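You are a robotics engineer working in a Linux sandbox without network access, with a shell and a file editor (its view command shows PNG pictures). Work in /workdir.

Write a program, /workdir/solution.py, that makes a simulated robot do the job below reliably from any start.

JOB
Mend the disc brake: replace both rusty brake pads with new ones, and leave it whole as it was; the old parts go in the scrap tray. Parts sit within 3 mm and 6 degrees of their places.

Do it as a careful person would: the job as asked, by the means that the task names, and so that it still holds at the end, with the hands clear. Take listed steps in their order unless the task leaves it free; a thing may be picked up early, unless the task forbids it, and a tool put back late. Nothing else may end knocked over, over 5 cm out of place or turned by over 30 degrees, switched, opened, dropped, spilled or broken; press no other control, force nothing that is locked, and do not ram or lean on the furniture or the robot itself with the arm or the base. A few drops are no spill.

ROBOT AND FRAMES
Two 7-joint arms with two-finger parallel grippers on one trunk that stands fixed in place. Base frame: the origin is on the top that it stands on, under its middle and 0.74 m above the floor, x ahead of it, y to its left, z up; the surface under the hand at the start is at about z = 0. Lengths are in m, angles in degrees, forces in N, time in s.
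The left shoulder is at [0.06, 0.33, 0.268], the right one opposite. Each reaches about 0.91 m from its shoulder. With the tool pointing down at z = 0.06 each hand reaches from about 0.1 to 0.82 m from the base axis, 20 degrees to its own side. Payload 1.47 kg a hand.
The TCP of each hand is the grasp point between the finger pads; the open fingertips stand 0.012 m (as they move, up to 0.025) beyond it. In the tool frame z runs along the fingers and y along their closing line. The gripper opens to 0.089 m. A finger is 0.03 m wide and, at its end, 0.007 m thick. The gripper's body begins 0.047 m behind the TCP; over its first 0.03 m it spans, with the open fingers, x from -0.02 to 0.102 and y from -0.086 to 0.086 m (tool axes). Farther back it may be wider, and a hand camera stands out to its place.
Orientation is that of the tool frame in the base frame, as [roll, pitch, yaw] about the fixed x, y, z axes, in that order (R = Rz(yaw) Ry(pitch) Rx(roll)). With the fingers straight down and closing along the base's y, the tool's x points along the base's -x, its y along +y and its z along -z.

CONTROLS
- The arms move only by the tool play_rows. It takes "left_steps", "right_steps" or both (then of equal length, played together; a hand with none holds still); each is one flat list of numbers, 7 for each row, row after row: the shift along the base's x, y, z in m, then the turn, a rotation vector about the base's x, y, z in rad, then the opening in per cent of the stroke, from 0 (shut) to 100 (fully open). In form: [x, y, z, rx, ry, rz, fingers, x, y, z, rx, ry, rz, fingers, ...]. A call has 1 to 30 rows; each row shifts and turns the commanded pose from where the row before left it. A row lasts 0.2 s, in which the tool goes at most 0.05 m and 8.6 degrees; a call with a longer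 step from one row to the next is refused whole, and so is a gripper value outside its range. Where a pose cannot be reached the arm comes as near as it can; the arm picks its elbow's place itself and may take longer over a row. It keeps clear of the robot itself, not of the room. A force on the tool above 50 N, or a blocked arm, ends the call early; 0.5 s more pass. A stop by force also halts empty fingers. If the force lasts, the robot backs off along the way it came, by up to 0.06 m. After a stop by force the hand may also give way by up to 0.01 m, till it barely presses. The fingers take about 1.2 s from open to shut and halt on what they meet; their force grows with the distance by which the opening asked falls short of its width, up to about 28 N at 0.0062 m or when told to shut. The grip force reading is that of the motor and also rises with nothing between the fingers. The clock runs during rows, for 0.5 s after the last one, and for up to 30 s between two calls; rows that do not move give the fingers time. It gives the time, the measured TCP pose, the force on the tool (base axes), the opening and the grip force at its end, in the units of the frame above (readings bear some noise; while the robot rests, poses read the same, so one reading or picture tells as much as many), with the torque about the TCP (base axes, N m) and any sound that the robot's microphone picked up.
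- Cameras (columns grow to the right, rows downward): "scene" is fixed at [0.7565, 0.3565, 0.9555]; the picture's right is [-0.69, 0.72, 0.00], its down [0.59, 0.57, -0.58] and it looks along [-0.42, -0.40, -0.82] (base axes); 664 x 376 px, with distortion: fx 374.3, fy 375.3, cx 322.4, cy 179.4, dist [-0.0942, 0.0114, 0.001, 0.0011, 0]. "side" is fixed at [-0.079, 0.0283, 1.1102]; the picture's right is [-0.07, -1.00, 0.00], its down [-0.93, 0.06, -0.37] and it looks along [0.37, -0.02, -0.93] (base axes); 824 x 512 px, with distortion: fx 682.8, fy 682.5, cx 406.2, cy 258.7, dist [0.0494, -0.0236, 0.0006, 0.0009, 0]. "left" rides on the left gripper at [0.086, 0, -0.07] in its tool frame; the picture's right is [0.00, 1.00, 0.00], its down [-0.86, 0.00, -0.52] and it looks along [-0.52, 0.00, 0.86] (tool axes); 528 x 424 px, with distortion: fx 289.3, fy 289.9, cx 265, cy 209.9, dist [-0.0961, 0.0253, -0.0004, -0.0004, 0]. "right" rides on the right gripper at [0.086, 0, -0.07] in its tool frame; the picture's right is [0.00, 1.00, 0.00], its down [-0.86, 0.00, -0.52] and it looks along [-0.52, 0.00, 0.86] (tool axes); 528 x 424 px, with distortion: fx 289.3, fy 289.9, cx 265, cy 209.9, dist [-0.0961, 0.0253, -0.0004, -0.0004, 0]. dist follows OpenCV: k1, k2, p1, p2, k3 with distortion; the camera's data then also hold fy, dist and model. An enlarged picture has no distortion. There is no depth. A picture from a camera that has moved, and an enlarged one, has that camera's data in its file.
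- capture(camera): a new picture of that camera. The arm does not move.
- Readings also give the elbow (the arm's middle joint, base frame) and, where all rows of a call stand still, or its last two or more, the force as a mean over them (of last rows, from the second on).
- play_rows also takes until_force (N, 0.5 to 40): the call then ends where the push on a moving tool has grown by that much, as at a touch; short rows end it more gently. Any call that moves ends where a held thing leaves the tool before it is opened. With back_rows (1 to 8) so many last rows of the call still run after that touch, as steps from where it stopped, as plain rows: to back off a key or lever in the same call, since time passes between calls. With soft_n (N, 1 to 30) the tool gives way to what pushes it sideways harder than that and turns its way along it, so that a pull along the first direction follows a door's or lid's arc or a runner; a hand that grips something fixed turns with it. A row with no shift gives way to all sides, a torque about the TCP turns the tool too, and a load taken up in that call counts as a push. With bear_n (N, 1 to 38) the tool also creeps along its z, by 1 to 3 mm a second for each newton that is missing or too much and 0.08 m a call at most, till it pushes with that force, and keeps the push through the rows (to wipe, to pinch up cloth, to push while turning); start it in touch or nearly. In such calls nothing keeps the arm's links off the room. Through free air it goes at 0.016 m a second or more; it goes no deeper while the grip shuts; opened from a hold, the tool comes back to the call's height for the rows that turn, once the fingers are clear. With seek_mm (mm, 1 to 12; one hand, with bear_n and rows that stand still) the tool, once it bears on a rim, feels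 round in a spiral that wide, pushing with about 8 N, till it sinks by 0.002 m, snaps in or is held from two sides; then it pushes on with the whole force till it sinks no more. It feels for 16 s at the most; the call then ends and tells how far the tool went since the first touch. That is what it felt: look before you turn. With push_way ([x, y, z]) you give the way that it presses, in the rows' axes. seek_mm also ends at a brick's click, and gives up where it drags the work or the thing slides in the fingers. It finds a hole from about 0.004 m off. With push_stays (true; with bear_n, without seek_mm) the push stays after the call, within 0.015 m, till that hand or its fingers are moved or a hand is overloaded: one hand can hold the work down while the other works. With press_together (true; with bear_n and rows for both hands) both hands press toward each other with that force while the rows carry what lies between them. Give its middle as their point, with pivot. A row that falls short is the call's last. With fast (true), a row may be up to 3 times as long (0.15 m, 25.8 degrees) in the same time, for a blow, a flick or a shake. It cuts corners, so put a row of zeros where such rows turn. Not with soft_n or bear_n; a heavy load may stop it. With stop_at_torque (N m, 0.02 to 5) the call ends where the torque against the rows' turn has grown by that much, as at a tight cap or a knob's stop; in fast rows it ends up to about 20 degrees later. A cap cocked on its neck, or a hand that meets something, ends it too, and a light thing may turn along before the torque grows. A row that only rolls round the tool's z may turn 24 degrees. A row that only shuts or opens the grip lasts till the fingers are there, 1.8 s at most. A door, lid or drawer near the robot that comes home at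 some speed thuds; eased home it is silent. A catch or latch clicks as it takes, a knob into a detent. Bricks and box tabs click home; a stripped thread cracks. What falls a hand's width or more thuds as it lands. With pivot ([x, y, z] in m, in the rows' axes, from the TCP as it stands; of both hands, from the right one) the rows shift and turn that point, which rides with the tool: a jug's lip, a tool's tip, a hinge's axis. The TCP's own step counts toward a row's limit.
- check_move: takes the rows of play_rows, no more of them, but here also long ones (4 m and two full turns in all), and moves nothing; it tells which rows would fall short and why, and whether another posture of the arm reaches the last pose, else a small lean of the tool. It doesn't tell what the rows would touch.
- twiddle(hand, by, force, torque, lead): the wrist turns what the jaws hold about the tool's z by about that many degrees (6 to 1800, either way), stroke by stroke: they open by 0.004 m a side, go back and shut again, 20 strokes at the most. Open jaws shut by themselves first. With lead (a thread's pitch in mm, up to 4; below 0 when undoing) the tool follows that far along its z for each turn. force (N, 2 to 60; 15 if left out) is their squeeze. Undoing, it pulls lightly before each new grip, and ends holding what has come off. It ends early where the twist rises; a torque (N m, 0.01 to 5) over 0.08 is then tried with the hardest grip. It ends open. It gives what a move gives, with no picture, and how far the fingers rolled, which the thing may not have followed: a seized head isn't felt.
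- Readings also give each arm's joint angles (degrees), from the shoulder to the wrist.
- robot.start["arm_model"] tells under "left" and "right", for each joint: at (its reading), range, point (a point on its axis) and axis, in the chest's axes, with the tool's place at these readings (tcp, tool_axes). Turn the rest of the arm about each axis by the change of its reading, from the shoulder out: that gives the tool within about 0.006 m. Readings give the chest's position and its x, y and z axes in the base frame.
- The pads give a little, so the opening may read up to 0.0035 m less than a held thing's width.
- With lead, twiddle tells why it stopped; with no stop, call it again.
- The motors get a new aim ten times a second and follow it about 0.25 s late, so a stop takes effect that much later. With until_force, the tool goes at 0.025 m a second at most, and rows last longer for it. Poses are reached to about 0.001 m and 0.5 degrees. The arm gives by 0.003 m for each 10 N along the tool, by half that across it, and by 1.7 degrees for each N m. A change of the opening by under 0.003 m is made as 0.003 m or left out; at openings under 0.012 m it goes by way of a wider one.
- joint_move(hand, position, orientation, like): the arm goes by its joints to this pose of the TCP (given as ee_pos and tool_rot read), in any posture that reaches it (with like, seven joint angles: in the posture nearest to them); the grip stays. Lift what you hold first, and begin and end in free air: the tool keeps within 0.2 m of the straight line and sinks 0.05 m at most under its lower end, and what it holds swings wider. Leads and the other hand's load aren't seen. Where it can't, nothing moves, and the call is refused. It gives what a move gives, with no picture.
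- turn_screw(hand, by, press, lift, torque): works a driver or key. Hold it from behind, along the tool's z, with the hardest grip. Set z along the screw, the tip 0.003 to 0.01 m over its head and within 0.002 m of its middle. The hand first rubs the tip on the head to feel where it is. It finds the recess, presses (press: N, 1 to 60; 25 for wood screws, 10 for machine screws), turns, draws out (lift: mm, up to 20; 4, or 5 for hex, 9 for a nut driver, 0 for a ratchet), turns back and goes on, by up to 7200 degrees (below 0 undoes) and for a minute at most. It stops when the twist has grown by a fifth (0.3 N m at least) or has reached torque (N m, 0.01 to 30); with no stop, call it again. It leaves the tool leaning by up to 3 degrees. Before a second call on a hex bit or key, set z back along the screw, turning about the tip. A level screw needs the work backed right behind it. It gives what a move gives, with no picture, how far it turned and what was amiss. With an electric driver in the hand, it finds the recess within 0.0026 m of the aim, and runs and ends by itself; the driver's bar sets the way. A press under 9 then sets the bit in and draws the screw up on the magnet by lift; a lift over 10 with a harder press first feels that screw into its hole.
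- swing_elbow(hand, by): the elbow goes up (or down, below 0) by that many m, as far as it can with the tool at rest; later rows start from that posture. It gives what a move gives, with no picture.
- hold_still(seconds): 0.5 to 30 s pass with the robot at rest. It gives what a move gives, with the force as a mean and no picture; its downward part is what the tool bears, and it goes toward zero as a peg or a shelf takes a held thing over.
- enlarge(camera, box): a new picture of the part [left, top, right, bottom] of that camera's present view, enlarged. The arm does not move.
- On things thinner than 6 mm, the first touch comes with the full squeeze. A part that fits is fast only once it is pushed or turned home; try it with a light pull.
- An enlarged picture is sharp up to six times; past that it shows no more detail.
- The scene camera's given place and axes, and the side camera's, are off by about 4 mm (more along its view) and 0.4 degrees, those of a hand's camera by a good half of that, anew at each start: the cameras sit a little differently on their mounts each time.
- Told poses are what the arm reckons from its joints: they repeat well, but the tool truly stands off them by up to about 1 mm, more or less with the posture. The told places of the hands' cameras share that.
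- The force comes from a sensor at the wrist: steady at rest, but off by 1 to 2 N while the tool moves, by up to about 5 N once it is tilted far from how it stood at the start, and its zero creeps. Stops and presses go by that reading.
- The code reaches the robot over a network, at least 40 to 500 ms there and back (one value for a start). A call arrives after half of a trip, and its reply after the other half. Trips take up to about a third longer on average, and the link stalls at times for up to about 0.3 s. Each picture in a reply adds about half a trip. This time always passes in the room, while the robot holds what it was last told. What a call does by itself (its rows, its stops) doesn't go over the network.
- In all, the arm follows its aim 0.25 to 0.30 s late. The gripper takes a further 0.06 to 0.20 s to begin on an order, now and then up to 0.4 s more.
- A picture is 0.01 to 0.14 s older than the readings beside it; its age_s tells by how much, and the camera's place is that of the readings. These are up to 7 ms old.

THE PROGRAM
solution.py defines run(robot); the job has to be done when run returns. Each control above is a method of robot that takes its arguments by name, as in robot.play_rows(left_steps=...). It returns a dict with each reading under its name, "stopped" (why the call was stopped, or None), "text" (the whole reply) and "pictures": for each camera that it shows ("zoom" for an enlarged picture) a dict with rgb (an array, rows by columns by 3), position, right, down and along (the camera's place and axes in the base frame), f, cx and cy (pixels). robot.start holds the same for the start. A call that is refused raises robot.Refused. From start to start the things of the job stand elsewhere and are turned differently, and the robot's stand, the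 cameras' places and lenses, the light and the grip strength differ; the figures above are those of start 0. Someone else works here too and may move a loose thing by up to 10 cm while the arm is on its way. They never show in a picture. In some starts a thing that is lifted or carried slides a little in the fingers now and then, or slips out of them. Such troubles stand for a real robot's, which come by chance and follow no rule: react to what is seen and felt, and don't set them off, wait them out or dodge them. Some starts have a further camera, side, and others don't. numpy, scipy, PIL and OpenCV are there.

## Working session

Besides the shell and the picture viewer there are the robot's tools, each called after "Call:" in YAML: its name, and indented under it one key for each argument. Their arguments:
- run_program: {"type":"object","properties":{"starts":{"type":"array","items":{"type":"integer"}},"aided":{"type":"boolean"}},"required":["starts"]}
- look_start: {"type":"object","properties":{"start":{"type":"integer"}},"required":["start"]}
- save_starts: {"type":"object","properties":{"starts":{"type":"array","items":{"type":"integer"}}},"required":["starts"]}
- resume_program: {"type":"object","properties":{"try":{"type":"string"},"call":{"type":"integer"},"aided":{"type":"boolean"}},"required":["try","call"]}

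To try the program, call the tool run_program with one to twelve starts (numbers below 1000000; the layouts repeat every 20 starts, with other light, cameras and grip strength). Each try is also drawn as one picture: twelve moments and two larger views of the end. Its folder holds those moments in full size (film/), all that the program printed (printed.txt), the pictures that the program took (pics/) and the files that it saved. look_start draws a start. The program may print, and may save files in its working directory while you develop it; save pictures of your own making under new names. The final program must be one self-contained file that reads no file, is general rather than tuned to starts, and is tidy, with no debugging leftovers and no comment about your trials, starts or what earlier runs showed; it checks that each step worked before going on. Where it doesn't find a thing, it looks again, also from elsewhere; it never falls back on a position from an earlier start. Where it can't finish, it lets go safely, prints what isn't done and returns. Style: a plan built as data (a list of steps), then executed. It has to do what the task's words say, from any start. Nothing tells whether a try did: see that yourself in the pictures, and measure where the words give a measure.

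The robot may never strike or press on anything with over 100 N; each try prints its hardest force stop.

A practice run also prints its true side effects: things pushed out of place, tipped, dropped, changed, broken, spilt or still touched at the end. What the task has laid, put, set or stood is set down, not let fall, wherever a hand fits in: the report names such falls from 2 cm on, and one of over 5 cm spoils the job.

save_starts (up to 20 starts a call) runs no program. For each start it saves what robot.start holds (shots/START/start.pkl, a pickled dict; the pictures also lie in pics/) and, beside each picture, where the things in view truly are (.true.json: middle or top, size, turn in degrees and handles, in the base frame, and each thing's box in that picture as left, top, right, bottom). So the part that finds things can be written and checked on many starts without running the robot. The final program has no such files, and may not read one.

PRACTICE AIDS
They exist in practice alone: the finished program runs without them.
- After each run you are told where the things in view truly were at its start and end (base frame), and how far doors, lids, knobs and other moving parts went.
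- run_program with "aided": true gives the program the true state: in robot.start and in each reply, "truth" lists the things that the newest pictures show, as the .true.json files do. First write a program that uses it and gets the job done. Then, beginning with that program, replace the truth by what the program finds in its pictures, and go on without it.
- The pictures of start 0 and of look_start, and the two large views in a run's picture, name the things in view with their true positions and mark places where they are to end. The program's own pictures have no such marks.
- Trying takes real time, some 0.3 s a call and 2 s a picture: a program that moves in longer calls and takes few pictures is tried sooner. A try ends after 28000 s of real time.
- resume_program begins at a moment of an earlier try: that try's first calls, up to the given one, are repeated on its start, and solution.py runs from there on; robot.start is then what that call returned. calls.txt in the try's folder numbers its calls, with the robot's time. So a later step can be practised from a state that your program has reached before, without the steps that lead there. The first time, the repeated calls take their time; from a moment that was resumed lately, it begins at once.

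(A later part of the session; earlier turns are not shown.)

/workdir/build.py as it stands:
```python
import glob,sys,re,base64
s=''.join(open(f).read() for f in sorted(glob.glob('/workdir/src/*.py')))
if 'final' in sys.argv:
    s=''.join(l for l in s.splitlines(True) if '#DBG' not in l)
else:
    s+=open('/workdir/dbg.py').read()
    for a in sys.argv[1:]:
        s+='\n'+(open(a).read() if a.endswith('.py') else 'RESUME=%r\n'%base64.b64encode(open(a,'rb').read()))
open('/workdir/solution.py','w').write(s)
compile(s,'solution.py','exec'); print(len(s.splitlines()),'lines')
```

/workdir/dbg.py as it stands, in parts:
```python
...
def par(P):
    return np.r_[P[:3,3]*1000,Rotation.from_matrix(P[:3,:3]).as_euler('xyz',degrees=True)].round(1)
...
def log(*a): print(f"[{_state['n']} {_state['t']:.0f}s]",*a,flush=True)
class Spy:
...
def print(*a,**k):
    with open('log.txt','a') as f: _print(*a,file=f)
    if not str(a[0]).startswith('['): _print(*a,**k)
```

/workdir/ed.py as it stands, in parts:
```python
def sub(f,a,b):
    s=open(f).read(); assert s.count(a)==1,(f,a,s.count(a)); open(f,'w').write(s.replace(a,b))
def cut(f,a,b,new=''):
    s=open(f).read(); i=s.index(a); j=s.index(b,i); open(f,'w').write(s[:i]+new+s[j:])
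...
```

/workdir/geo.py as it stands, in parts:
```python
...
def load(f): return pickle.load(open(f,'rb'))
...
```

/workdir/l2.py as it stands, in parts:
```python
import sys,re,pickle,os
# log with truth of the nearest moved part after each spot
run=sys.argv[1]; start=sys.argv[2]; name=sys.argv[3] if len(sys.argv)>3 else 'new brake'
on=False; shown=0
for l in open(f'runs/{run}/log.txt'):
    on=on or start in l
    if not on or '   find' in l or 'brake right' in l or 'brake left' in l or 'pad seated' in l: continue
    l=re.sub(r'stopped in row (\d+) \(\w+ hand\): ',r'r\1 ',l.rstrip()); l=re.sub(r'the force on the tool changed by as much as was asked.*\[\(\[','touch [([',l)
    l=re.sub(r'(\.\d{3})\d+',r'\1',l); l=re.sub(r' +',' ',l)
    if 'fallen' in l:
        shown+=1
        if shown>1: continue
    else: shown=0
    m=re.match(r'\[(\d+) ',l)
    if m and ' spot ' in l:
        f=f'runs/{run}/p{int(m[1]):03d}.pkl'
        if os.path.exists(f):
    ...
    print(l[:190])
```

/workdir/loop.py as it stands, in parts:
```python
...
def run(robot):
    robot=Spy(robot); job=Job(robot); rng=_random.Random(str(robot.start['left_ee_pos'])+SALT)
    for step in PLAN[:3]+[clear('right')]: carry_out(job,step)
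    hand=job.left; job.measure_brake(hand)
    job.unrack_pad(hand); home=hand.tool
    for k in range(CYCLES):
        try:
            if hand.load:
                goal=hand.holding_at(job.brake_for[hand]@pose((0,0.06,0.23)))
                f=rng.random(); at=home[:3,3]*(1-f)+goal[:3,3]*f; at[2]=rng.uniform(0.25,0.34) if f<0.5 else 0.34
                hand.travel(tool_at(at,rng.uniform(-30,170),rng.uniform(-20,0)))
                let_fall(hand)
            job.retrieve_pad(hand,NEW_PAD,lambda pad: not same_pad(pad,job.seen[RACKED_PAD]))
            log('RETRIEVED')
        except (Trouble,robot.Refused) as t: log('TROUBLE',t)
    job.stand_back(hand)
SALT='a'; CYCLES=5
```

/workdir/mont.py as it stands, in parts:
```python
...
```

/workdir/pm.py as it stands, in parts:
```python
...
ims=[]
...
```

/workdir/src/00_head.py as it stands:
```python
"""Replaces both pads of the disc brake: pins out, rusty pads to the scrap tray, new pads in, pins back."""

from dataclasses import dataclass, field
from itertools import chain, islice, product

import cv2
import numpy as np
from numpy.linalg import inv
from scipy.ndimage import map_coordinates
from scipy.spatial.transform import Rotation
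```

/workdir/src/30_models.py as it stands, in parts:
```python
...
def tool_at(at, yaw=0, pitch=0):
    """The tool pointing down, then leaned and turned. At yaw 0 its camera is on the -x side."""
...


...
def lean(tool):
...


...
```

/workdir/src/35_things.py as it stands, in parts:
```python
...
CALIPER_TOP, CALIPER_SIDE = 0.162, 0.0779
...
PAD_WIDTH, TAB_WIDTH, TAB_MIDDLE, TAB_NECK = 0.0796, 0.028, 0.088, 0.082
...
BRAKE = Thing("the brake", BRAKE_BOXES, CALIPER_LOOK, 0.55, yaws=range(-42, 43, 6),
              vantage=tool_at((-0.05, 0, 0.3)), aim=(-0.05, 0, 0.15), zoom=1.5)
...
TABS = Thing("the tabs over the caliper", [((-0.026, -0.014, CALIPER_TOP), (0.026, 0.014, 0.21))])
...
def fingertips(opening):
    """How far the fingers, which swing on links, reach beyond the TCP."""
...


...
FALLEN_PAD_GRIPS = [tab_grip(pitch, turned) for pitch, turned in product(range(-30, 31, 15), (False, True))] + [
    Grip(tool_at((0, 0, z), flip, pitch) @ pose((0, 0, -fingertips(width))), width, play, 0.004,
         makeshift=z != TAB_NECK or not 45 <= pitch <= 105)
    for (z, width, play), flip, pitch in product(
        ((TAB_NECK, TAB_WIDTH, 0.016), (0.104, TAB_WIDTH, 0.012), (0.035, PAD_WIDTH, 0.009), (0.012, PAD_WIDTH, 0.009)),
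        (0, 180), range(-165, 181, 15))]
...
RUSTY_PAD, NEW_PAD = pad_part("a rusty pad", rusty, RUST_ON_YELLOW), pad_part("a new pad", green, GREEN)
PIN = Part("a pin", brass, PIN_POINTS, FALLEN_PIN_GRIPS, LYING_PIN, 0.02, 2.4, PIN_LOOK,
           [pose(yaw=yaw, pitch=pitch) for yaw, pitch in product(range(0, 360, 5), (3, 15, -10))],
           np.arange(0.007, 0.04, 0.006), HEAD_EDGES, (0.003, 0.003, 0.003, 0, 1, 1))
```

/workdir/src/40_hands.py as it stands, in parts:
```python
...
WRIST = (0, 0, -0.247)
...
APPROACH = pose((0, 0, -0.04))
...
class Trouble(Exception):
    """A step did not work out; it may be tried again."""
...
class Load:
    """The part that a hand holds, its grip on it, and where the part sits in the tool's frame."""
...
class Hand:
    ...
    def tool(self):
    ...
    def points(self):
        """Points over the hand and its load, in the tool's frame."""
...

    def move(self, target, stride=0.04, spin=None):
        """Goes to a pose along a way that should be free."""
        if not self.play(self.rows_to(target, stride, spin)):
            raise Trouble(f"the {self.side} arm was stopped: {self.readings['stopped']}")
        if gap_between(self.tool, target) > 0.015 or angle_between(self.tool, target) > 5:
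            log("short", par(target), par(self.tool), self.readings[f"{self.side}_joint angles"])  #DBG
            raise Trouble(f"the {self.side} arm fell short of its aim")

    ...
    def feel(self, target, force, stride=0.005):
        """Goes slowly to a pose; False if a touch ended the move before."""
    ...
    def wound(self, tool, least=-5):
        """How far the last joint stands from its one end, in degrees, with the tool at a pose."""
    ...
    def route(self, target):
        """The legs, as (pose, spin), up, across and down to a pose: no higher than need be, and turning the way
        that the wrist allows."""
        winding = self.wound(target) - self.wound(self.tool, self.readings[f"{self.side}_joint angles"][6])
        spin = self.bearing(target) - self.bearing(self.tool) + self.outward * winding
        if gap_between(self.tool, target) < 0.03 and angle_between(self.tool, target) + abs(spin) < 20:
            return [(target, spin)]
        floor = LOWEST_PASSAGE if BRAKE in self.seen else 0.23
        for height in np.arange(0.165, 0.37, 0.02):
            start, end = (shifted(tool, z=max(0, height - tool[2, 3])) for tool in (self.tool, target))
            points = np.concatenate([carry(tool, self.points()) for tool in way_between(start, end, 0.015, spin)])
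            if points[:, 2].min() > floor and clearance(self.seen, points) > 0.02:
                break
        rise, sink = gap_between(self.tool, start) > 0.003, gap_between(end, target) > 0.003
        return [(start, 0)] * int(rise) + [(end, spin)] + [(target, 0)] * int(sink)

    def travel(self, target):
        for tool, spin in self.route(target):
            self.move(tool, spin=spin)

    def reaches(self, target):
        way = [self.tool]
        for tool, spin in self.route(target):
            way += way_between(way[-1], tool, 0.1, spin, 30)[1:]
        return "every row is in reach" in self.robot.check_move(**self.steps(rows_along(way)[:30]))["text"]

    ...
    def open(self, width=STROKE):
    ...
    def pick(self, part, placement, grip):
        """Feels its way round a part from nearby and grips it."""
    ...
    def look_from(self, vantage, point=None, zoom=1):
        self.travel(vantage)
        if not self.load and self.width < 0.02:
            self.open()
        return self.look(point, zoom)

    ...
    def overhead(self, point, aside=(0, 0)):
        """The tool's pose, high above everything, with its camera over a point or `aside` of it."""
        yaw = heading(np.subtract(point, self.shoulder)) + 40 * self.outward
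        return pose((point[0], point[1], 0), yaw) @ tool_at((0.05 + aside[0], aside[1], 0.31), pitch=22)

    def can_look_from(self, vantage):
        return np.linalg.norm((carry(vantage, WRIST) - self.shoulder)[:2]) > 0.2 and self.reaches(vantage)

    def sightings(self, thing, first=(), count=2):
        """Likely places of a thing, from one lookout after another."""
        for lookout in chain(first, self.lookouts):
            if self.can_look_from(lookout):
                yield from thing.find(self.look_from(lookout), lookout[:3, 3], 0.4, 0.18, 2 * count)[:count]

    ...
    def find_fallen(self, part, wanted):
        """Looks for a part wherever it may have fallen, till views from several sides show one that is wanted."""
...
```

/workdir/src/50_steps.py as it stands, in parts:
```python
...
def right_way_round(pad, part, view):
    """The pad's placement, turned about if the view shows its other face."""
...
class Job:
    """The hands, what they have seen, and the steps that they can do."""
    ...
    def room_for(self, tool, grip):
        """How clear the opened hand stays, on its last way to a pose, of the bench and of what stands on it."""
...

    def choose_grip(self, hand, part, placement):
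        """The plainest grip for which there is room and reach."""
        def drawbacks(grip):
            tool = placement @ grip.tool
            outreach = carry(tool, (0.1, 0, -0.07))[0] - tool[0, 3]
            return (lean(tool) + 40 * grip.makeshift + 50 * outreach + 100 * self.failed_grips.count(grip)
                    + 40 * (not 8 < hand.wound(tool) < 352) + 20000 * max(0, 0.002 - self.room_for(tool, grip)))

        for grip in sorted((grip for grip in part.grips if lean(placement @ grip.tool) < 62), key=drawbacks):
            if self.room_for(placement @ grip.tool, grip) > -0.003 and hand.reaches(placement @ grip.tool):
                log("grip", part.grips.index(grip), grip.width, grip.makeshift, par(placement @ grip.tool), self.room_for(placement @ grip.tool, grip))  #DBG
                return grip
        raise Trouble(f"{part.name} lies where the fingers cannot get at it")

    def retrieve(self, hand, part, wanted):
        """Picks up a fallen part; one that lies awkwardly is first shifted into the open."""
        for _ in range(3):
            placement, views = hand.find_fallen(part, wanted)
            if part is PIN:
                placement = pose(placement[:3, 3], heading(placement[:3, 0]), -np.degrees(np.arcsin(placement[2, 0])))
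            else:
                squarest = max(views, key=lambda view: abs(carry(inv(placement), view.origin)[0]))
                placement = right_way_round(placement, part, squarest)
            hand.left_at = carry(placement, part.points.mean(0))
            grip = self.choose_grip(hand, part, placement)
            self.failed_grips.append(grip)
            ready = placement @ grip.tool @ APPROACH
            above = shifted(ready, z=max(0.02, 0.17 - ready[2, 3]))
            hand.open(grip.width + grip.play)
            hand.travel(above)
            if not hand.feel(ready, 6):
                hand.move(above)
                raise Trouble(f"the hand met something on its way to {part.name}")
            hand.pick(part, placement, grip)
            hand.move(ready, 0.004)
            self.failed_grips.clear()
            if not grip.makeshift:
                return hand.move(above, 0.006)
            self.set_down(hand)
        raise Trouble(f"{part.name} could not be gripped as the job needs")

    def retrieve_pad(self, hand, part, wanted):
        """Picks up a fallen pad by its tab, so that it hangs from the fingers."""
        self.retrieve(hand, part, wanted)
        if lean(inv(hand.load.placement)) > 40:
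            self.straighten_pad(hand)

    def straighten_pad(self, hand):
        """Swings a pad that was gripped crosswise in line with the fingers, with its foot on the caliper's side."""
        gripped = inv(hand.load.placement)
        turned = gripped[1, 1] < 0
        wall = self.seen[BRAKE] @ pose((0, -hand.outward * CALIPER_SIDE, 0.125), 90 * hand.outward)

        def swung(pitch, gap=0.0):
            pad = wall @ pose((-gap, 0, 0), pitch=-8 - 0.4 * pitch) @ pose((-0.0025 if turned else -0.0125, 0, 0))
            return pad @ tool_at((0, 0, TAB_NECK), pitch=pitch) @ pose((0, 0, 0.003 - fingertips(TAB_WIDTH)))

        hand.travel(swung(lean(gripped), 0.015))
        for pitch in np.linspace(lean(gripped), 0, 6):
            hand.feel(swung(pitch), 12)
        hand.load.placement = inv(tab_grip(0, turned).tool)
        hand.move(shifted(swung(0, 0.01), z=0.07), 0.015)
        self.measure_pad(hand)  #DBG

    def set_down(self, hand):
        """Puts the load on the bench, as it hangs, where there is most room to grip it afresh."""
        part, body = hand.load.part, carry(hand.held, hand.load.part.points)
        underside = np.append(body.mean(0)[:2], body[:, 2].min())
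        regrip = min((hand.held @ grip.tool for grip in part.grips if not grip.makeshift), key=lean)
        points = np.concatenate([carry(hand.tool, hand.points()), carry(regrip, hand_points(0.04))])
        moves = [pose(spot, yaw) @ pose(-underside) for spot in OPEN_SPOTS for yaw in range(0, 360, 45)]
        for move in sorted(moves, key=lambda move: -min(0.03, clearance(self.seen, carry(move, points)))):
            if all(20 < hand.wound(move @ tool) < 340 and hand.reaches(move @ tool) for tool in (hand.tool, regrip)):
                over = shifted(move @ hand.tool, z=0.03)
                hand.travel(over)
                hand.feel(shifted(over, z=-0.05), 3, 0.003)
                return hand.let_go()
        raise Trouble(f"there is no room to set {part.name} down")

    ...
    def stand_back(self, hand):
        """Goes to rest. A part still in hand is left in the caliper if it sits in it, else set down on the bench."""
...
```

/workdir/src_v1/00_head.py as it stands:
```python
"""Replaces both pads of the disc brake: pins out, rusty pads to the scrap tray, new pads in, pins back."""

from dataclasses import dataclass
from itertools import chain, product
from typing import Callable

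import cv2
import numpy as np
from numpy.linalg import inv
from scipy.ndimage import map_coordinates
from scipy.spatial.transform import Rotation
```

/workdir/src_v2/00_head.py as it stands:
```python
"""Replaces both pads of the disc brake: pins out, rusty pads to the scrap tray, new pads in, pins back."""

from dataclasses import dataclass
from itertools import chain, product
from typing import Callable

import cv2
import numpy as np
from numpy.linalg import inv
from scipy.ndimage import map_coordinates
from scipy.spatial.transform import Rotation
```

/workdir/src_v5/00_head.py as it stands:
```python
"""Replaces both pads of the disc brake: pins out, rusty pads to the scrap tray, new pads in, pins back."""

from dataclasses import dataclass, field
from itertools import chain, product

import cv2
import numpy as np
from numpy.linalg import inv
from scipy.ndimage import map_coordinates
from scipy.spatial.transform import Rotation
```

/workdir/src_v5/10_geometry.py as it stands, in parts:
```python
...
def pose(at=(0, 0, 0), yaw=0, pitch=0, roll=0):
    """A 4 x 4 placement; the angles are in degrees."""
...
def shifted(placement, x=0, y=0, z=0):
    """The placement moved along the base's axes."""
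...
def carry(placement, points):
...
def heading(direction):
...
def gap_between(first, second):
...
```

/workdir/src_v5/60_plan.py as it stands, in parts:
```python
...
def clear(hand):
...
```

```bash
cd /workdir && for s in 8 9 14 ; do echo "#### $s"; python3 l2.py 027_start$s DROPPED | grep -v "touch\|does not sit" | cut -c1-170; done
```

```text
#### 8
[28 44s] DROPPED a new pad [ 254.5 198.8 216. 0.3 -16.2 -127.6]
[44 60s] spot [0.162 0.103 0.02 ] 3 T [([0.148, 0.1, 0.008], 113.0, 90), ([0.292, 0.237, 0.067], 67.0, 11)]
[44 60s] fallen a new pad [ 199.3 122.5 12.9 54.2 89.4 -102.3] 1.0 0.86
[45 60s] grip 51 0.028 False [ 124.2 90. 38.1 -179.5 -0.3 -156.4] 0.016
[67 107s] pad in hand [-7.5 -0.5 7.4 -0.3 -3.4 0.6] [386.8 -60.2 207.1 -0.5 4.3 -89.6] tool [ 13. -0.1 93. -179.8 3.4 -0.6] 0.694
[67 107s] RETRIEVED
[70 113s] DROPPED a new pad [ 317.5 193.9 220.2 -0.1 6. -176.8]
[86 130s] spot [0.369 0.202 0.02 ] 3 T [([0.375, 0.202, 0.015], -93.0, 91), ([0.288, 0.238, 0.067], 67.0, 7)]
[86 130s] fallen a new pad [431.4 197.7 11.7 93.8 77.1 -88.9] 1.0 0.82
[87 130s] grip 39 0.028 True [349.4 207. 34.6 167.1 -0.8 -2.6] 0.006
[96 155s] TROUBLE the fingers met something on their way to a new pad
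[109 170s] spot [0.269 0.244 0.02 ] 3 T [([0.375, 0.202, 0.015], -93.0, 91)]
[109 170s] fallen a new pad [432. 197.8 11.4 92.6 78.6 -90.2] 0.91 0.76
[110 170s] grip 27 0.028 False [ 350.1 206.7 34.9 -168.6 0.5 177.2] -0.000
[132 217s] pad in hand [-0.6 0. 1.9 -0.5 3.7 0.1] [387.8 -76.9 199.3 -0.2 -3.8 90.7] tool [ -5.7 -0.8 98.9 179.5 3.7 179.8] 0.903
[132 217s] RETRIEVED
[135 224s] DROPPED a new pad [276.6 242.3 173.8 -0.4 -13.9 7.9]
[151 242s] spot [0.306 0.230 0.02 ] 3 T [([0.173, 0.349, 0.013], -113.0, 96), ([0.291, 0.236, 0.067], 67.0, 10)]
[151 242s] fallen a new pad [286.3 237.6 10.1 -0.6 10.1 -23.2] 0.85 0.73
[152 242s] grip 6 0.028 False [299.8 233. 109.7 179.4 -4.9 -23.1] 0.004
[164 268s] RETRIEVED
[166 271s] DROPPED a new pad [247.8 251.6 191.3 0.1 -18.4 117.7]
[184 306s] spot [0.167 0.346 0.02 ] 3 T [([0.173, 0.349, 0.013], -113.0, 96), ([0.001, 0.126, 0.008], 94.0, 90)]
[184 306s] fallen a new pad [226. 325.8 14.3 177.3 83.8 -25.7] 1.0 0.88
[224 306s] TROUBLE a new pad lies where the fingers cannot get at it
#### 9
[29 43s] DROPPED a new pad [322.5 173.8 163.4 -0. -15.3 -55.9]
[45 61s] spot [0.25 0.064 0.02 ] 3 T [([0.229, 0.065, 0.01], 116.0, 101)]
[45 61s] fallen a new pad [276.6 91.1 26.3 152. 76.2 -1.5] 1.0 0.86
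[46 61s] grip 50 0.028 False [ 194.1 51.8 30.9 -172.8 27. -150.9] 0.003
[70 112s] pad in hand [ 7.2 -1.6 -14. -0.3 1.1 -0.1] [ 336.8 -119.5 183.5 -0.4 9.2 -90. ] tool [ -9.3 1. 114.9 -179.7 -1.1 0.1] 0.888
[70 112s] RETRIEVED
[73 119s] DROPPED a new pad [276.1 299.4 175.3 -0.4 20.3 -63. ]
[89 138s] spot [0.255 0.174 0.02 ] 3 T [([0.276, 0.171, 0.007], -126.0, 99)]
[89 138s] fallen a new pad [229.8 203.9 21. 146.7 79.2 110.9] 1.0 0.85
[90 138s] grip 53 0.028 True [ 287.3 160.3 31.1 -173.7 -20.8 -38.6] 0.001
[99 166s] TROUBLE the fingers met something on their way to a new pad
[112 179s] spot [0.248 0.174 0.02 ] 3 T [([0.275, 0.17, 0.007], -125.0, 98)]
[112 179s] fallen a new pad [229.3 202.5 19.6 151. 80.2 115.7] 1.0 0.85
[115 179s] grip 111 0.079 True [258.8 180.3 29.7 175.2 -8.6 145.1] 0.001
[147 233s] spot [0.150 0.068 0.02 ] 3 T [([0.155, 0.101, 0.008], -36.0, 90)]
[147 233s] fallen a new pad [ 121.7 56.1 12.4 -133.8 89.4 -79.6] 1.0 0.86
[148 233s] grip 51 0.028 False [169.7 122.9 36.5 179.5 0.4 54.1] 0.014
[171 288s] pad in hand [-5. -1.5 7.5 -0.3 -7.4 0.2] [ 338.2 -110.6 206.4 -0. 0.8 -89.9] tool [ 17. 1. 92.1 -179.8 7.4 -0.1] 0.761
[171 288s] RETRIEVED
[174 294s] DROPPED a new pad [292.8 282.1 181.5 -0.2 -5.3 -97.6]
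[190 310s] spot [0.368 0.247 0.02 ] 3 T []
[190 310s] fallen a new pad [293.2 288.9 27.1 -0.1 0.1 -97.4] 0.83 0.76
[191 310s] grip 4 0.028 False [293.4 288.6 128.1 179.9 0.1 -97.4] 0.028
[204 336s] RETRIEVED
[206 339s] DROPPED a new pad [299.7 222. 198.9 0.5 -4.3 114.6]
[222 360s] spot [0.202 0.022 0.02 ] 3 T [([0.183, 0.021, 0.008], 113.0, 90)]
[222 360s] fallen a new pad [234.5 44.7 12.1 59.5 89.8 -97.2] 1.0 0.87
[223 360s] grip 50 0.028 False [ 153.2 9.9 36.3 -179.8 14.9 -156.7] 0.012
[244 407s] pad in hand [ 4.8 -1.6 -1.3 -0.3 -4.3 0. ] [ 336.8 -118.9 195.4 -0.5 3.8 -90. ] tool [ 2.8 1. 102.4 -179.7 4.3 -0. ] 0.843
[244 407s] RETRIEVED
#### 14
[30 49s] DROPPED a new pad [347. 154.6 239.7 0.2 -8. -88.1]
[46 69s] spot [0.474 0.196 0.02 ] 3 T [([0.477, 0.2, 0.016], -32.0, 81)]
[46 69s] fallen a new pad [ 506.9 249.2 1.6 1.5 81. -120.4] 1.0 0.86
[47 69s] grip 28 0.028 False [ 469.3 189. 37. -179.8 -24. -121.9] 0.010
[67 115s] pad in hand [ 3.3 1.4 4.5 0.3 3.1 -0.2] [388.4 -70.3 200.5 0.4 -5. 89.8] tool [ -8.5 -0.9 96.2 -179.7 3.1 -179.7] 0.896
[67 115s] RETRIEVED
[69 118s] DROPPED a new pad [383.7 108.3 244.2 0. -5.8 67.6]
[85 137s] spot [0.345 0.296 0.02 ] 3 T [([0.058, 0.207, 0.008], 31.0, 90)]
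[85 137s] fallen a new pad [348. 257.8 8.5 0.1 0.1 -15.2] 0.9 0.59
[99 172s] spot [0.072 0.18 0.02 ] 3 T [([0.058, 0.207, 0.008], 31.0, 90)]
[99 172s] fallen a new pad [ 88.8 158.3 12. -137.3 89.6 -16.8] 0.76 0.7
[115 172s] grip 148 0.079 True [ 73. 185. 26.9 179.7 -14.7 120.6] 0.014
[145 228s] spot [ 0.132 -0.013 0.02 ] 3 T [([0.113, 0.006, 0.008], 75.0, 90)]
[145 228s] fallen a new pad [169.5 -6.8 11.6 96.5 89.3 -98.1] 0.85 0.78
[146 228s] grip 51 0.028 False [ 90.2 14.1 36.2 -179.3 0.1 165.4] 0.014
[170 282s] pad in hand [ -10.1 2.2 11.7 -0.2 -7.6 -179.6] [393.8 -53.3 210.2 -0.3 -16. 90.3] tool [ 1.9 1.9 89.8 179.8 -7.6 179.6] 0.234
[191 313s] spot [0.123 0.001 0.02 ] 3 T [([0.13, -0.004, 0.008], -139.0, 90)]
[191 313s] fallen a new pad [95. 40.3 11.8 44.7 89.6 -4.6] 1.0 0.85
[192 313s] grip 51 0.028 False [ 148.3 -21.9 37. -179.7 -0.3 -49.3] 0.015
[214 364s] pad in hand [ 4.2 -0.9 -3.5 -0.1 -3.7 0.5] [388.3 -66.5 192.1 -0.1 4.6 -89.8] tool [ 2.5 0.7 104.6 -179.9 3.7 -0.5] 0.865
[214 364s] RETRIEVED
[217 369s] DROPPED a new pad [ 355. 159. 235.2 0. 3. -111.4]
[235 387s] spot [0.546 0.224 0.02 ] 3 T [([0.552, 0.218, 0.008], 154.0, 90)]
[235 387s] fallen a new pad [527. 169.5 3.2 114.2 88.6 178. ] 1.0 0.84
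[236 387s] grip 27 0.028 False [ 563.8 243. 27.2 -178.7 0.6 63.8] 0.004
[255 440s] short [ 389.8 -88.4 295.9 -179.9 8.2 -90. ] [ 391.2 -80.5 247.3 -180. 7.8 -89.5] [175.5, -52.1, -89.4, 89.1, -52.7, 98.8, -4.5]
[255 440s] TROUBLE the left arm fell short of its aim
[256 442s] short [ 391.2 -80.5 345. -180. 7.8 -89.5] [ 391.5 -78.9 269.2 -179.6 7.5 -89.5] [175.5, -50.4, -88.4, 87.0, -51.6, 100.5, -5.4]
[256 442s] TROUBLE the left arm fell short of its aim
```

```bash
cd /workdir && cat > ja.py <<'E'
import sys,glob,pickle,numpy as np
from scipy.spatial.transform import Rotation as R
for f in sorted(glob.glob(f'runs/{sys.argv[1]}/p*.pkl')):
    n=int(f[-7:-4])
    if not int(sys.argv[2])<=n<=int(sys.argv[3]): continue
    p=pickle.load(open(f,'rb')); s=p['state']; h=p['cam']
    w=np.array(s[h+'_ee_pos'])+R.from_euler('xyz',s[h+'_tool_rot'],degrees=True).apply([0,0,-0.247])-[0.06,0.33*(1 if h=='left' else -1),0.268]
    print(n,h[0],np.round(s[h+'_ee_pos'],2),np.round(s[h+'_tool_rot']),np.round(s[h+'_joint angles']).astype(int),np.round(s[h+'_elbow'],2),'d',np.round([np.hypot(*w[:2]),np.linalg.norm(w)],2))
E
python3 ja.py 027_start14 0 240; python3 - <<'E'
import pickle
s=pickle.load(open('/workdir/shots/0/start.pkl','rb')); print(s['arm_model']['left'])
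E
python3 pm.py 3 0.8 027_start14:170 027_start3:274 027_start8:67
```

```text
3 l [0.32 0.22 0.4 ] [ 180.  -20. -180.] [  65  -26  -35  107   -3  112 -146] [0.05 0.42 0.55] d [0.36 0.51]
4 l [0.32 0.22 0.4 ] [ 180.  -20. -180.] [  65  -26  -35  107   -3  112 -146] [0.05 0.42 0.55] d [0.36 0.51]
8 r [ 0.32 -0.22  0.4 ] [ 180.  -20. -180.] [  49  -22  -24  107    0  111 -152] [ 0.03 -0.39  0.56] d [0.36 0.51]
9 r [ 0.32 -0.22  0.4 ] [ 180.  -20. -180.] [  49  -22  -24  107    0  111 -152] [ 0.03 -0.39  0.56] d [0.36 0.51]
12 l [0.34 0.02 0.3 ] [-180.    0. -179.] [  64  -12  -14  118   -3   74 -128] [0.07 0.35 0.57] d [0.42 0.5 ]
14 l [0.35 0.26 0.19] [180.  20. -15.] [ 28 -14 -13 136  -3  77   2] [0.05 0.35 0.56] d [0.38 0.41]
16 l [0.28 0.28 0.18] [-180.   20.  -14.] [ 29 -31 -13 150  -6  80   6] [-0.03  0.39  0.55] d [0.31 0.34]
37 l [0.4  0.16 0.31] [ 180.  -22. -171.] [  65   -5  -43  106    8   97 -149] [0.1  0.34 0.56] d [0.46 0.53]
40 l [0.6  0.11 0.31] [ 180.  -22. -158.] [  24   54  -36   25   43  123 -143] [0.31 0.25 0.41] d [0.65 0.71]
43 l [0.41 0.17 0.31] [-180.  -22. -158.] [  66   -7  -48  108    9   93 -139] [0.1  0.35 0.56] d [0.45 0.53]
46 l [0.5  0.35 0.31] [-180.  -22. -158.] [  44   19  -60   88   19  105 -175] [0.18 0.28 0.54] d [0.53 0.59]
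67 l [ 0.39 -0.09  0.3 ] [180.   8. -90.] [ 92  22 -49  84  11  87 -46] [0.1  0.18 0.53] d [0.56 0.62]
76 l [0.43 0.12 0.31] [ 180.  -22. -174.] [ 136  -36  -89   94  -18  100 -124] [0.22 0.41 0.51] d [0.51 0.58]
79 l [0.48 0.23 0.31] [-180.  -22. -147.] [ 115  -35  -88   96  -15   96 -116] [0.18 0.46 0.51] d [0.5  0.57]
82 l [0.29 0.26 0.31] [-180.  -22. -147.] [  71  -55  -43  133  -13   98 -104] [0.02 0.55 0.47] d [0.3  0.41]
85 l [0.34 0.45 0.31] [-180.  -22. -147.] [  69  -58  -60  114  -30  113 -126] [0.02 0.56 0.45] d [0.4  0.48]
88 l [0.32 0.22 0.4 ] [180. -20. 180.] [  94  -40  -49  106  -14  115 -129] [0.11 0.49 0.52] d [0.36 0.51]
91 l [0.04 0.03 0.31] [180. -22. 135.] [ 118  -25  -28  124    5   93 -132] [0.12 0.39 0.55] d [0.37 0.46]
95 l [0.22 0.21 0.31] [180. -22. 134.] [-40 -67  44 132  22 116 121] [-0.11  0.14  0.42] d [0.29 0.4 ]
99 l [0.19 0.06 0.31] [180. -22. 135.] [ 112  -24  -43  119   -6   99 -151] [0.12 0.39 0.55] d [0.39 0.47]
136 l [ 0.18 -0.03  0.31] [-180.  -22.  144.] [ 113   -6  -46  107    7   96 -149] [0.09 0.31 0.56] d [0.46 0.53]
139 l [ 0.12 -0.16  0.31] [180. -22. 142.] [ 110   25  -45   77   28  105 -151] [0.04 0.17 0.52] d [0.57 0.63]
142 l [0.08 0.03 0.31] [-180.  -22.  142.] [ 121  -27  -36  124    2   93 -129] [0.14 0.4  0.55] d [0.37 0.46]
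145 l [0.28 0.04 0.31] [180. -22. 142.] [ 120  -12  -64  107   -3   99 -159] [0.12 0.34 0.56] d [0.45 0.53]
170 l [ 0.39 -0.08  0.3 ] [180.   8. -90.] [102  26 -63  85  17  88 -52] [0.08 0.17 0.52] d [0.55 0.62]
182 l [ 0.18 -0.03  0.31] [180. -22. 144.] [ 171  -59  -68  104  -32  108 -106] [0.3  0.32 0.44] d [0.46 0.53]
185 l [ 0.1  -0.15  0.31] [180. -22. 141.] [  90   16  -15   83   17  100 -144] [0.07 0.2  0.54] d [0.55 0.61]
188 l [0.07 0.05 0.31] [-180.  -22.  141.] [  91  -25  -12  127   10   94 -138] [0.07 0.41 0.55] d [0.35 0.44]
191 l [0.27 0.05 0.31] [-180.  -22.  141.] [  81   -8  -29  110    2   99 -166] [0.09 0.33 0.56] d [0.44 0.52]
214 l [ 0.39 -0.08  0.3 ] [180.   8. -90.] [ 76  16 -27  86   2  86 -41] [0.11 0.21 0.54] d [0.55 0.62]
224 l [0.4  0.16 0.31] [ 180.  -22. -171.] [ 109  -22  -77  105   -6   96 -135] [0.14 0.41 0.54] d [0.46 0.54]
228 l [0.48 0.19 0.31] [ 180.  -22. -152.] [ 127  -25 -101   93   -7   96 -125] [0.18 0.41 0.53] d [0.52 0.58]
231 l [0.56 0.38 0.31] [-180.  -22. -152.] [ 130  -38 -114   70  -21  109 -140] [0.22 0.45 0.48] d [0.58 0.64]
235 l [0.59 0.25 0.31] [ 180.  -22. -152.] [ 150  -44 -116   60  -22  110 -127] [0.28 0.4  0.46] d [0.61 0.67]
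{'at': [40.47, -10.98, -3.27, 92.31, -0.71, 98.66, -142.86], 'range': [[-175.0, 175.0], [-116.0, 118.0], [-175.0, 175.0], [-3.0, 181.0], [-175.0, 175.0], [-95.0, 178.0], [-175.0, 175.0]], 'point': [[0.06, 0.33, 0.0], [0.06, 0.33, 0.0], [0.0175, 0.3662, 0.2877], [0.0586, 0.3351, 0.2977], [0.3197, 0.1383, 0.4258], [0.3197, 0.1383, 0.4258], [0.3803, 0.0925, 0.3288]], 'axis': [[0.0, 0.0, -1.0], [0.6491, 0.7607, 0.0], [0.1449, -0.1236, -0.9817], [0.6054, 0.7958, -0.0109], [-0.7878, 0.5973, -0.1504], [0.604, 0.797, 0.0014], [-0.0007, -0.0012, 1.0]], 'slides': [False, False, False, False, False, False, False], 'tcp': [0.3804, 0.0927, 0.179], 'tool_axes': [[-1.0, 0.0003, -0.0007], [0.0003, 1.0, 0.0012], [0.0007, 0.0012, -1.0]]}
027_start14:170 [0.3915, -0.0763, 0.2971] [180.0, 8.4, -90.1] [-0.07, -0.01, -0.02] [('new', [0.391, -0.05, 0.275], 180.0, 96)]
027_start3:274 [0.3418, -0.0772, 0.2964] [179.7, 8.4, -89.8] [-0.08, -0.01, 0.01] [('new', [0.341, -0.051, 0.274], -180.0, 94)]
027_start8:67 [0.3877, -0.0801, 0.2988] [179.7, 7.7, -90.2] [-0.03, 0.02, 0.01] [('new', [0.388, -0.069, 0.264], -180.0, 2), ('new', [0.292, 0.237, 0.067], 67.0, 11)]
```

View /workdir/v/a.png

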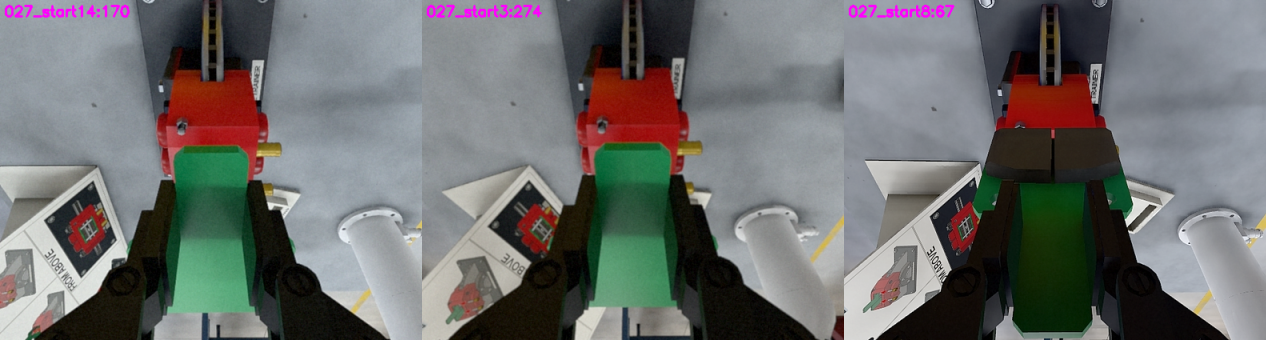

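```bash
cd /workdir && grep -n "^\[1[4-7][0-9] " runs/027_start14/log.txt | grep -v "find\|fallen" | cut -c1-260; sed -n 146,171p runs/027_start14/calls.txt | tr '\n' ';'; grep "brake left" runs/027_start14/log.txt; grep -h "STOP" runs/027_start{8,9}/log.txt | cut -c1-12,130-260
```

```text
65:[145 228s]    spot [ 0.1323 -0.013   0.02  ] 3
69:[146 228s] grip 51 0.028 False [  90.2   14.1   36.2 -179.3    0.1  165.4] 0.014398696190218758
70:[162 271s]    STOP stopped in row 3 (left hand): the force on the tool changed by as much as was asked; the commanded pose now li [([0.3876, -0.0942, 0.2116], [-0.2, -0.9, -1.4], 0.028)]
71:[164 274s]    STOP stopped in row 3 (left hand): the force on the tool changed by as much as was asked; the commanded pose now li [([0.3881, -0.0926, 0.2206], [-0.1, -0.6, -1.9], 0.028)]
72:[170 282s] pad in hand [ -10.1    2.2   11.7   -0.2   -7.6 -179.6] [393.8 -53.3 210.2  -0.3 -16.   90.3] tool [  1.9   1.9  89.8 179.8  -7.6 179.6] 0.23448275862068965
73:[178 295s] TROUBLE a new pad does not sit well in the fingers
146 234.7 s check_move;147 236.6 s play_rows;148 238.7 s play_rows;149 243.3 s play_rows;150 244.3 s play_rows;151 245.5 s play_rows;152 246.5 s play_rows;153 247.6 s play_rows;154 251.5 s play_rows;155 252.9 s play_rows;156 256.0 s play_rows;157 260.2 s play_rows;158 261.8 s play_rows;159 266.4 s play_rows;160 267.8 s play_rows;161 269.4 s play_rows;162 271.2 s play_rows;163 272.5 s hold_still;164 274.3 s play_rows;165 275.6 s hold_still;166 277.4 s play_rows;167 278.7 s play_rows;168 279.9 s play_rows;169 281.8 s play_rows;170 282.2 s enlarge;171 283.1 s check_move;[12 17s] brake left [390.2  27.    0.2   0.2  -0.1  -0. ] 0.9306930693069307
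[95 154s]   [([0.3494, 0.2106, 0.0481], [0.2, 0.2, 1.0], 0.0439)]
[55 86s]    ([0.194, 0.0524, 0.0308], [-0.8, 0.2, 1.8], 0.0441)]
[98 164s]   [([0.2836, 0.1617, 0.0417], [0.6, -1.2, 1.9], 0.0445)]
[131 217s]   [([0.1448, 0.0849, 0.0264], [0.3, 0.2, -2.8], 0.0803)]
[251 418s]   [([0.1415, 0.082, 0.1033], [0.2, 0.0, -2.7], 0.0281)]
```

```bash
cd /workdir && cat > x.py <<'E'
def tru(robot,hand,wall):
    r=robot.capture(camera='scene'); t=r.get('truth'); t=t['things'] if isinstance(t,dict) else t
    log('  tool',par(inv(wall)@hand.tool),hand.force,hand.readings['left_ft_torque'],[(carry(inv(wall),x['centre']).round(3),x['tilt'],x['foot_top_z']) for x in t if 'new br' in x['name'] and x['centre'][2]>0.09])
def run(robot):
    robot=Spy(robot); job=Job(robot); hand=job.left; hand.opening=0
    job.seen[BRAKE]=job.seen[TABS]=pose((0.3902,0.027,0))
    g=FALLEN_PAD_GRIPS[51]; hand.load=Load(NEW_PAD,g,inv(g.tool@pose((0,0,0.004))))
    wall = job.seen[BRAKE] @ pose((0, -hand.outward * CALIPER_SIDE, 0.125), 90 * hand.outward)
    def swung(pitch, gap=0.0):
        pad = wall @ pose((-gap, 0, 0), pitch=-8 - 0.4 * pitch) @ pose((-0.0025, 0, 0))
        return pad @ tool_at((0, 0, TAB_NECK), pitch=pitch) @ pose((0, 0, 0.003 - fingertips(TAB_WIDTH)))
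    tru(robot,hand,wall)
    hand.travel(swung(90,0.015)); tru(robot,hand,wall)
    for pitch in np.linspace(90,0,10):
        hand.feel(swung(pitch),20); tru(robot,hand,wall)
E
python3 build.py x.py
```

```text
1537 lines
```

Call:
resume_program:
  try: "027_start14"
  call: 155
  aided: true

```text
start 14: the program ran to its end; ended at 281 s after 25 calls; force stops 0; side effects: bp pad0 is still touched; picture: runs/028_start14/film.png
truly, at the start (base frame, m): new brake pad middle [0.28, 0.275, 0.067], turned -105.0 degrees; new brake pad middle [0.343, 0.257, 0.067], turned 75.0 degrees; retaining pin middle [0.378, 0.053, 0.15], turned -90.0 degrees; retaining pin middle [0.378, -0.003, 0.15], turned -90.0 degrees; rusty brake pad middle [0.372, 0.025, 0.153], turned -90.0 degrees; rusty brake pad middle [0.408, 0.025, 0.153], turned 90.0 degrees; scrap tray inside top [0.433, -0.277, 0.004], turned -107.0 degrees; pad holder middle [0.305, 0.268, 0.014], turned -105.0 degrees
truly, at the end (base frame, m): new brake pad middle [0.39, -0.057, 0.197], turned 180.0 degrees; new brake pad middle [0.343, 0.257, 0.067], turned 75.0 degrees; retaining pin middle [0.378, 0.053, 0.15], turned -90.0 degrees; retaining pin middle [0.378, -0.003, 0.15], turned -90.0 degrees; rusty brake pad middle [0.372, 0.025, 0.153], turned -90.0 degrees; rusty brake pad middle [0.408, 0.025, 0.153], turned 90.0 degrees; scrap tray inside top [0.433, -0.277, 0.004], turned -107.0 degrees; scrap tray middle [0.433, -0.277, 0.023], turned -107.0 degrees; pin dish middle [0.27, -0.24, 0.006], turned -90.0 degrees; pad holder middle [0.305, 0.268, 0.014], turned -105.0 degrees; brake fluid bottle middle [0.71, -0.295, 0.109], turned -98.0 degrees
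```

```bash
cd /workdir && cat runs/028_start14/log.txt | cut -c1-230
```

```text
[1 0s]   tool [  64.8  300.   -92.6 -179.1    0.5   75.7] [-0.3 -0.9  0.3] [-0.05, 0.07, -0.04] []
[5 263s]   tool [ -57.7    0.2   72.9  179.4  -45.8 -179.5] [-0.4 -0.1 -2.1] [0.02, -0.03, 0.04] [(array([-0.061,  0.001,  0.038]), 44, [0.116, 0.21])]
[7 264s]   tool [ -45.6    0.3   73.7 -179.7  -47.   179.9] [ 1.1 -5.8 -2.3] [-0.39, -0.17, 0.19] [(array([-0.049,  0.001,  0.04 ]), 42, [0.117, 0.212])]
[9 266s]   tool [ -38.6    0.1   76.3  179.9  -38.9 -180. ] [ 0.1 -1.4 -2.3] [-0.11, -0.04, 0.04] [(array([-0.041,  0.   ,  0.04 ]), 32, [0.113, 0.218])]
[11 269s]   tool [ -37.4    0.7   82.4 -179.9  -34.1 -180. ] [-0.1 -1.  -2.4] [-0.1, -0.07, 0.02] [(array([-0.039,  0.001,  0.046]), 29, [0.117, 0.225])]
[13 271s]   tool [ -35.8    0.1   86.5  179.7  -27.8 -179.8] [-0.7 -1.  -2.5] [-0.07, -0.05, 0.03] [(array([-0.035,  0.   ,  0.05 ]), 24, [0.12, 0.23])]
[15 272s]   tool [ -32.2   -0.8   92.5 -179.7  -22.3  179.8] [-0.5 -1.  -1.6] [-0.08, 0.03, 0.05] [(array([-0.03 , -0.001,  0.056]), 20, [0.124, 0.237])]
[17 274s]   tool [-29.2   0.2  94.9 179.8 -15.7 179.9] [-0.4 -1.2 -0.5] [-0.1, -0.08, 0.0] [(array([-0.025,  0.001,  0.058]), 15, [0.126, 0.24])]
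[19 276s]   tool [ -27.1    0.2   97.3 -180.   -10.1  179.9] [-0.5 -1.  -1.5] [-0.07, -0.01, -0.03] [(array([-0.021,  0.   ,  0.062]), 13, [0.13, 0.244])]
[21 277s]   tool [-23.3   0.6 100.  179.9  -4.  180. ] [-0.5 -1.6 -1.1] [-0.12, 0.02, -0.06] [(array([-0.015,  0.001,  0.066]), 9, [0.133, 0.248])]
[23 279s]   tool [ -20.8   -0.2  100.7 -179.8    2.  -180. ] [-0.5 -1.2 -1.4] [-0.08, -0.03, -0.03] [(array([-0.011,  0.   ,  0.068]), 6, [0.136, 0.251])]
[25 280s]   tool [ -17.4    0.   102.6  179.9    8.3 -180. ] [-0.7 -1.5 -1.6] [-0.08, 0.01, -0.02] [(array([-0.006,  0.   ,  0.072]), 3, [0.139, 0.254])]
```

```bash
cd /workdir && python3 - <<'E'
from ed import *
sub(H,'''    def move(self, target, stride=0.04, spin=None):''','''    def move(self, target, stride=0.04, spin=None, slack=0.015):''')
sub(H,'gap_between(self.tool, target) > 0.015 or','gap_between(self.tool, target) > slack or')
sub(H,'''            self.move(tool, spin=spin)
''','''            self.move(tool, spin=spin, slack=0.015 if tool is target else 0.04)
''')
sub(H,'''        start, end = (shifted(tool, z=max(0, height - tool[2, 3])) for tool in (self.tool, target))''' if False else '''        return [(start, 0)] * int(rise) + [(end, spin)] + [(target, 0)] * int(sink)''','''        return [(start, 0)] * int(rise) + ([(end, spin), (target, 0)] if sink else [(target, spin)])''')
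sub(H,'''    def reaches(self, target):''','''    def unwind(self):
        """The arm's posture drifts as it goes to and fro; this takes it back, high over the bench."""
        joints = self.readings[f"{self.side}_joint angles"]
        if max(abs(joints[2]), abs(joints[4]), -joints[1]) > 70:
            log("unwind", joints)  #DBG
            with suppress(Trouble):
                self.travel(self.lookouts[0])
            roll, pitch, yaw = Rotation.from_matrix(self.lookouts[0][:3, :3]).as_euler("xyz", degrees=True)
            with suppress(self.robot.Refused):
                self.readings = self.robot.joint_move(
                    hand=self.side, position=self.lookouts[0][:3, 3].tolist(), orientation=[roll, pitch, yaw],
                    like=list(self.robot.start[f"{self.side}_joint angles"]))
            log("unwound", self.readings[f"{self.side}_joint angles"])  #DBG

    def cramped(self, tool):
        """Whether the wrist would be too near the shoulder for the arm to work well."""
        offset = carry(tool, WRIST) - self.shoulder
        return np.linalg.norm(offset[:2]) < 0.16 or np.linalg.norm(offset) < 0.22

    def reaches(self, target):
        if self.cramped(target):
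            return False''')
sub(H,'''        self.travel(vantage)
        if not self.load and self.width < 0.02:''','''        if not self.load:
            self.unwind()
        self.travel(vantage)
        if not self.load and self.width < 0.02:''')
cut(H,'        yaw = heading(np.subtract(point, self.shoulder)) + 40','    def sightings','''        at = carry(pose((point[0], point[1], 0), heading(np.subtract(point, self.shoulder))), (*aside, 0))
        return pose(at, heading(at - self.shoulder) + 40 * self.outward) @ tool_at((0.05, 0, 0.31), pitch=22)

''')
s=open(H).read().replace('self.can_look_from','self.reaches'); open(H,'w').write(s)
sub('src/00_head.py','from dataclasses','from contextlib import suppress\nfrom dataclasses')

sub(S,'CALIPER_SIDE, 0.125), 90','CALIPER_SIDE, 0.122), 90')
sub(S,'hand.feel(swung(pitch), 12)','hand.feel(swung(pitch), 30)')
sub(S,'hand.move(shifted(swung(0, 0.01), z=0.07), 0.015)','hand.move(shifted(swung(0, 0.01), z=0.08) @ pose(pitch=15), 0.015)')
sub(S,'''                over = shifted(move @ hand.tool, z=0.03)
                hand.travel(over)
                hand.feel(shifted(over, z=-0.05), 3, 0.003)
''','''                over = shifted(move @ hand.tool, z=0.14 - (move @ hand.tool)[2, 3])
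                hand.travel(over)
                hand.feel(shifted(over, z=-0.13), 3)
''')
cut(S,'    def choose_grip','    def retrieve_pad','''    def choose_grip(self, hand, part, placement):
        """The plainest grip for which there is room and reach, if any."""
        def drawbacks(grip):
            tool = placement @ grip.tool
            outreach = carry(tool, (0.1, 0, -0.07))[0] - tool[0, 3]
            return (lean(tool) + 40 * grip.makeshift + 50 * outreach + 100 * self.failed_grips.count(grip)
                    + 40 * (not 8 < hand.wound(tool) < 352) + 20000 * max(0, 0.002 - self.room_for(tool, grip)))

        for grip in sorted((grip for grip in part.grips if lean(placement @ grip.tool) < 62), key=drawbacks):
            if self.room_for(placement @ grip.tool, grip) > -0.003 and hand.reaches(placement @ grip.tool):
                log("grip", part.grips.index(grip), grip.width, grip.makeshift, par(placement @ grip.tool), self.room_for(placement @ grip.tool, grip))  #DBG
                return grip
        return None

    def pick_fallen(self, hand, part, wanted):
        """Finds a fallen part and lifts it; False if this hand cannot get at it."""
        placement, views = hand.find_fallen(part, wanted)
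        if part is PIN:
            placement = pose(placement[:3, 3], heading(placement[:3, 0]), -np.degrees(np.arcsin(placement[2, 0])))
        else:
            squarest = max(views, key=lambda view: abs(carry(inv(placement), view.origin)[0]))
            placement = right_way_round(placement, part, squarest)
        hand.left_at = carry(placement, part.points.mean(0))
        grip = self.choose_grip(hand, part, placement)
        if grip is None:
            return False
        self.failed_grips.append(grip)
        ready = placement @ grip.tool @ APPROACH
        above = shifted(ready, z=max(0.02, 0.17 - ready[2, 3]))
        hand.open(grip.width + grip.play)
        hand.travel(above)
        if not hand.feel(ready, 6):
            hand.move(above)
            raise Trouble(f"the hand met something on its way to {part.name}")
        hand.pick(part, placement, grip)
        self.failed_grips.clear()
        hand.move(ready, 0.006)
        hand.move(above, 0.015)
        return True

    def retrieve(self, hand, part, wanted):
        """Picks up a fallen part. One that lies awkwardly is first shifted into the open, by either hand."""
        for _ in range(3):
            if not self.pick_fallen(hand, part, wanted):
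                self.hand_over(hand, part, wanted)
            elif hand.load.grip.makeshift:
                self.set_down(hand)
            else:
                return
        raise Trouble(f"{part.name} could not be gripped as the job needs")

    def hand_over(self, hand, part, wanted):
        """Has the other hand bring a fallen part within this one's reach."""
        other = self.left if hand is self.right else self.right
        other.left_at = hand.left_at
        self.stand_back(hand)
        try:
            if not self.pick_fallen(other, part, wanted):
                raise Trouble(f"{part.name} lies where neither hand can get at it")
        finally:
            self.stand_back(other)
            hand.left_at, other.left_at = other.left_at, None

''')
sub('loop.py','    job.stand_back(hand)\n','')
sub('loop.py',"SALT='a'","SALT='b'")
E
python3 build.py loop.py
```

```text
1586 lines
```

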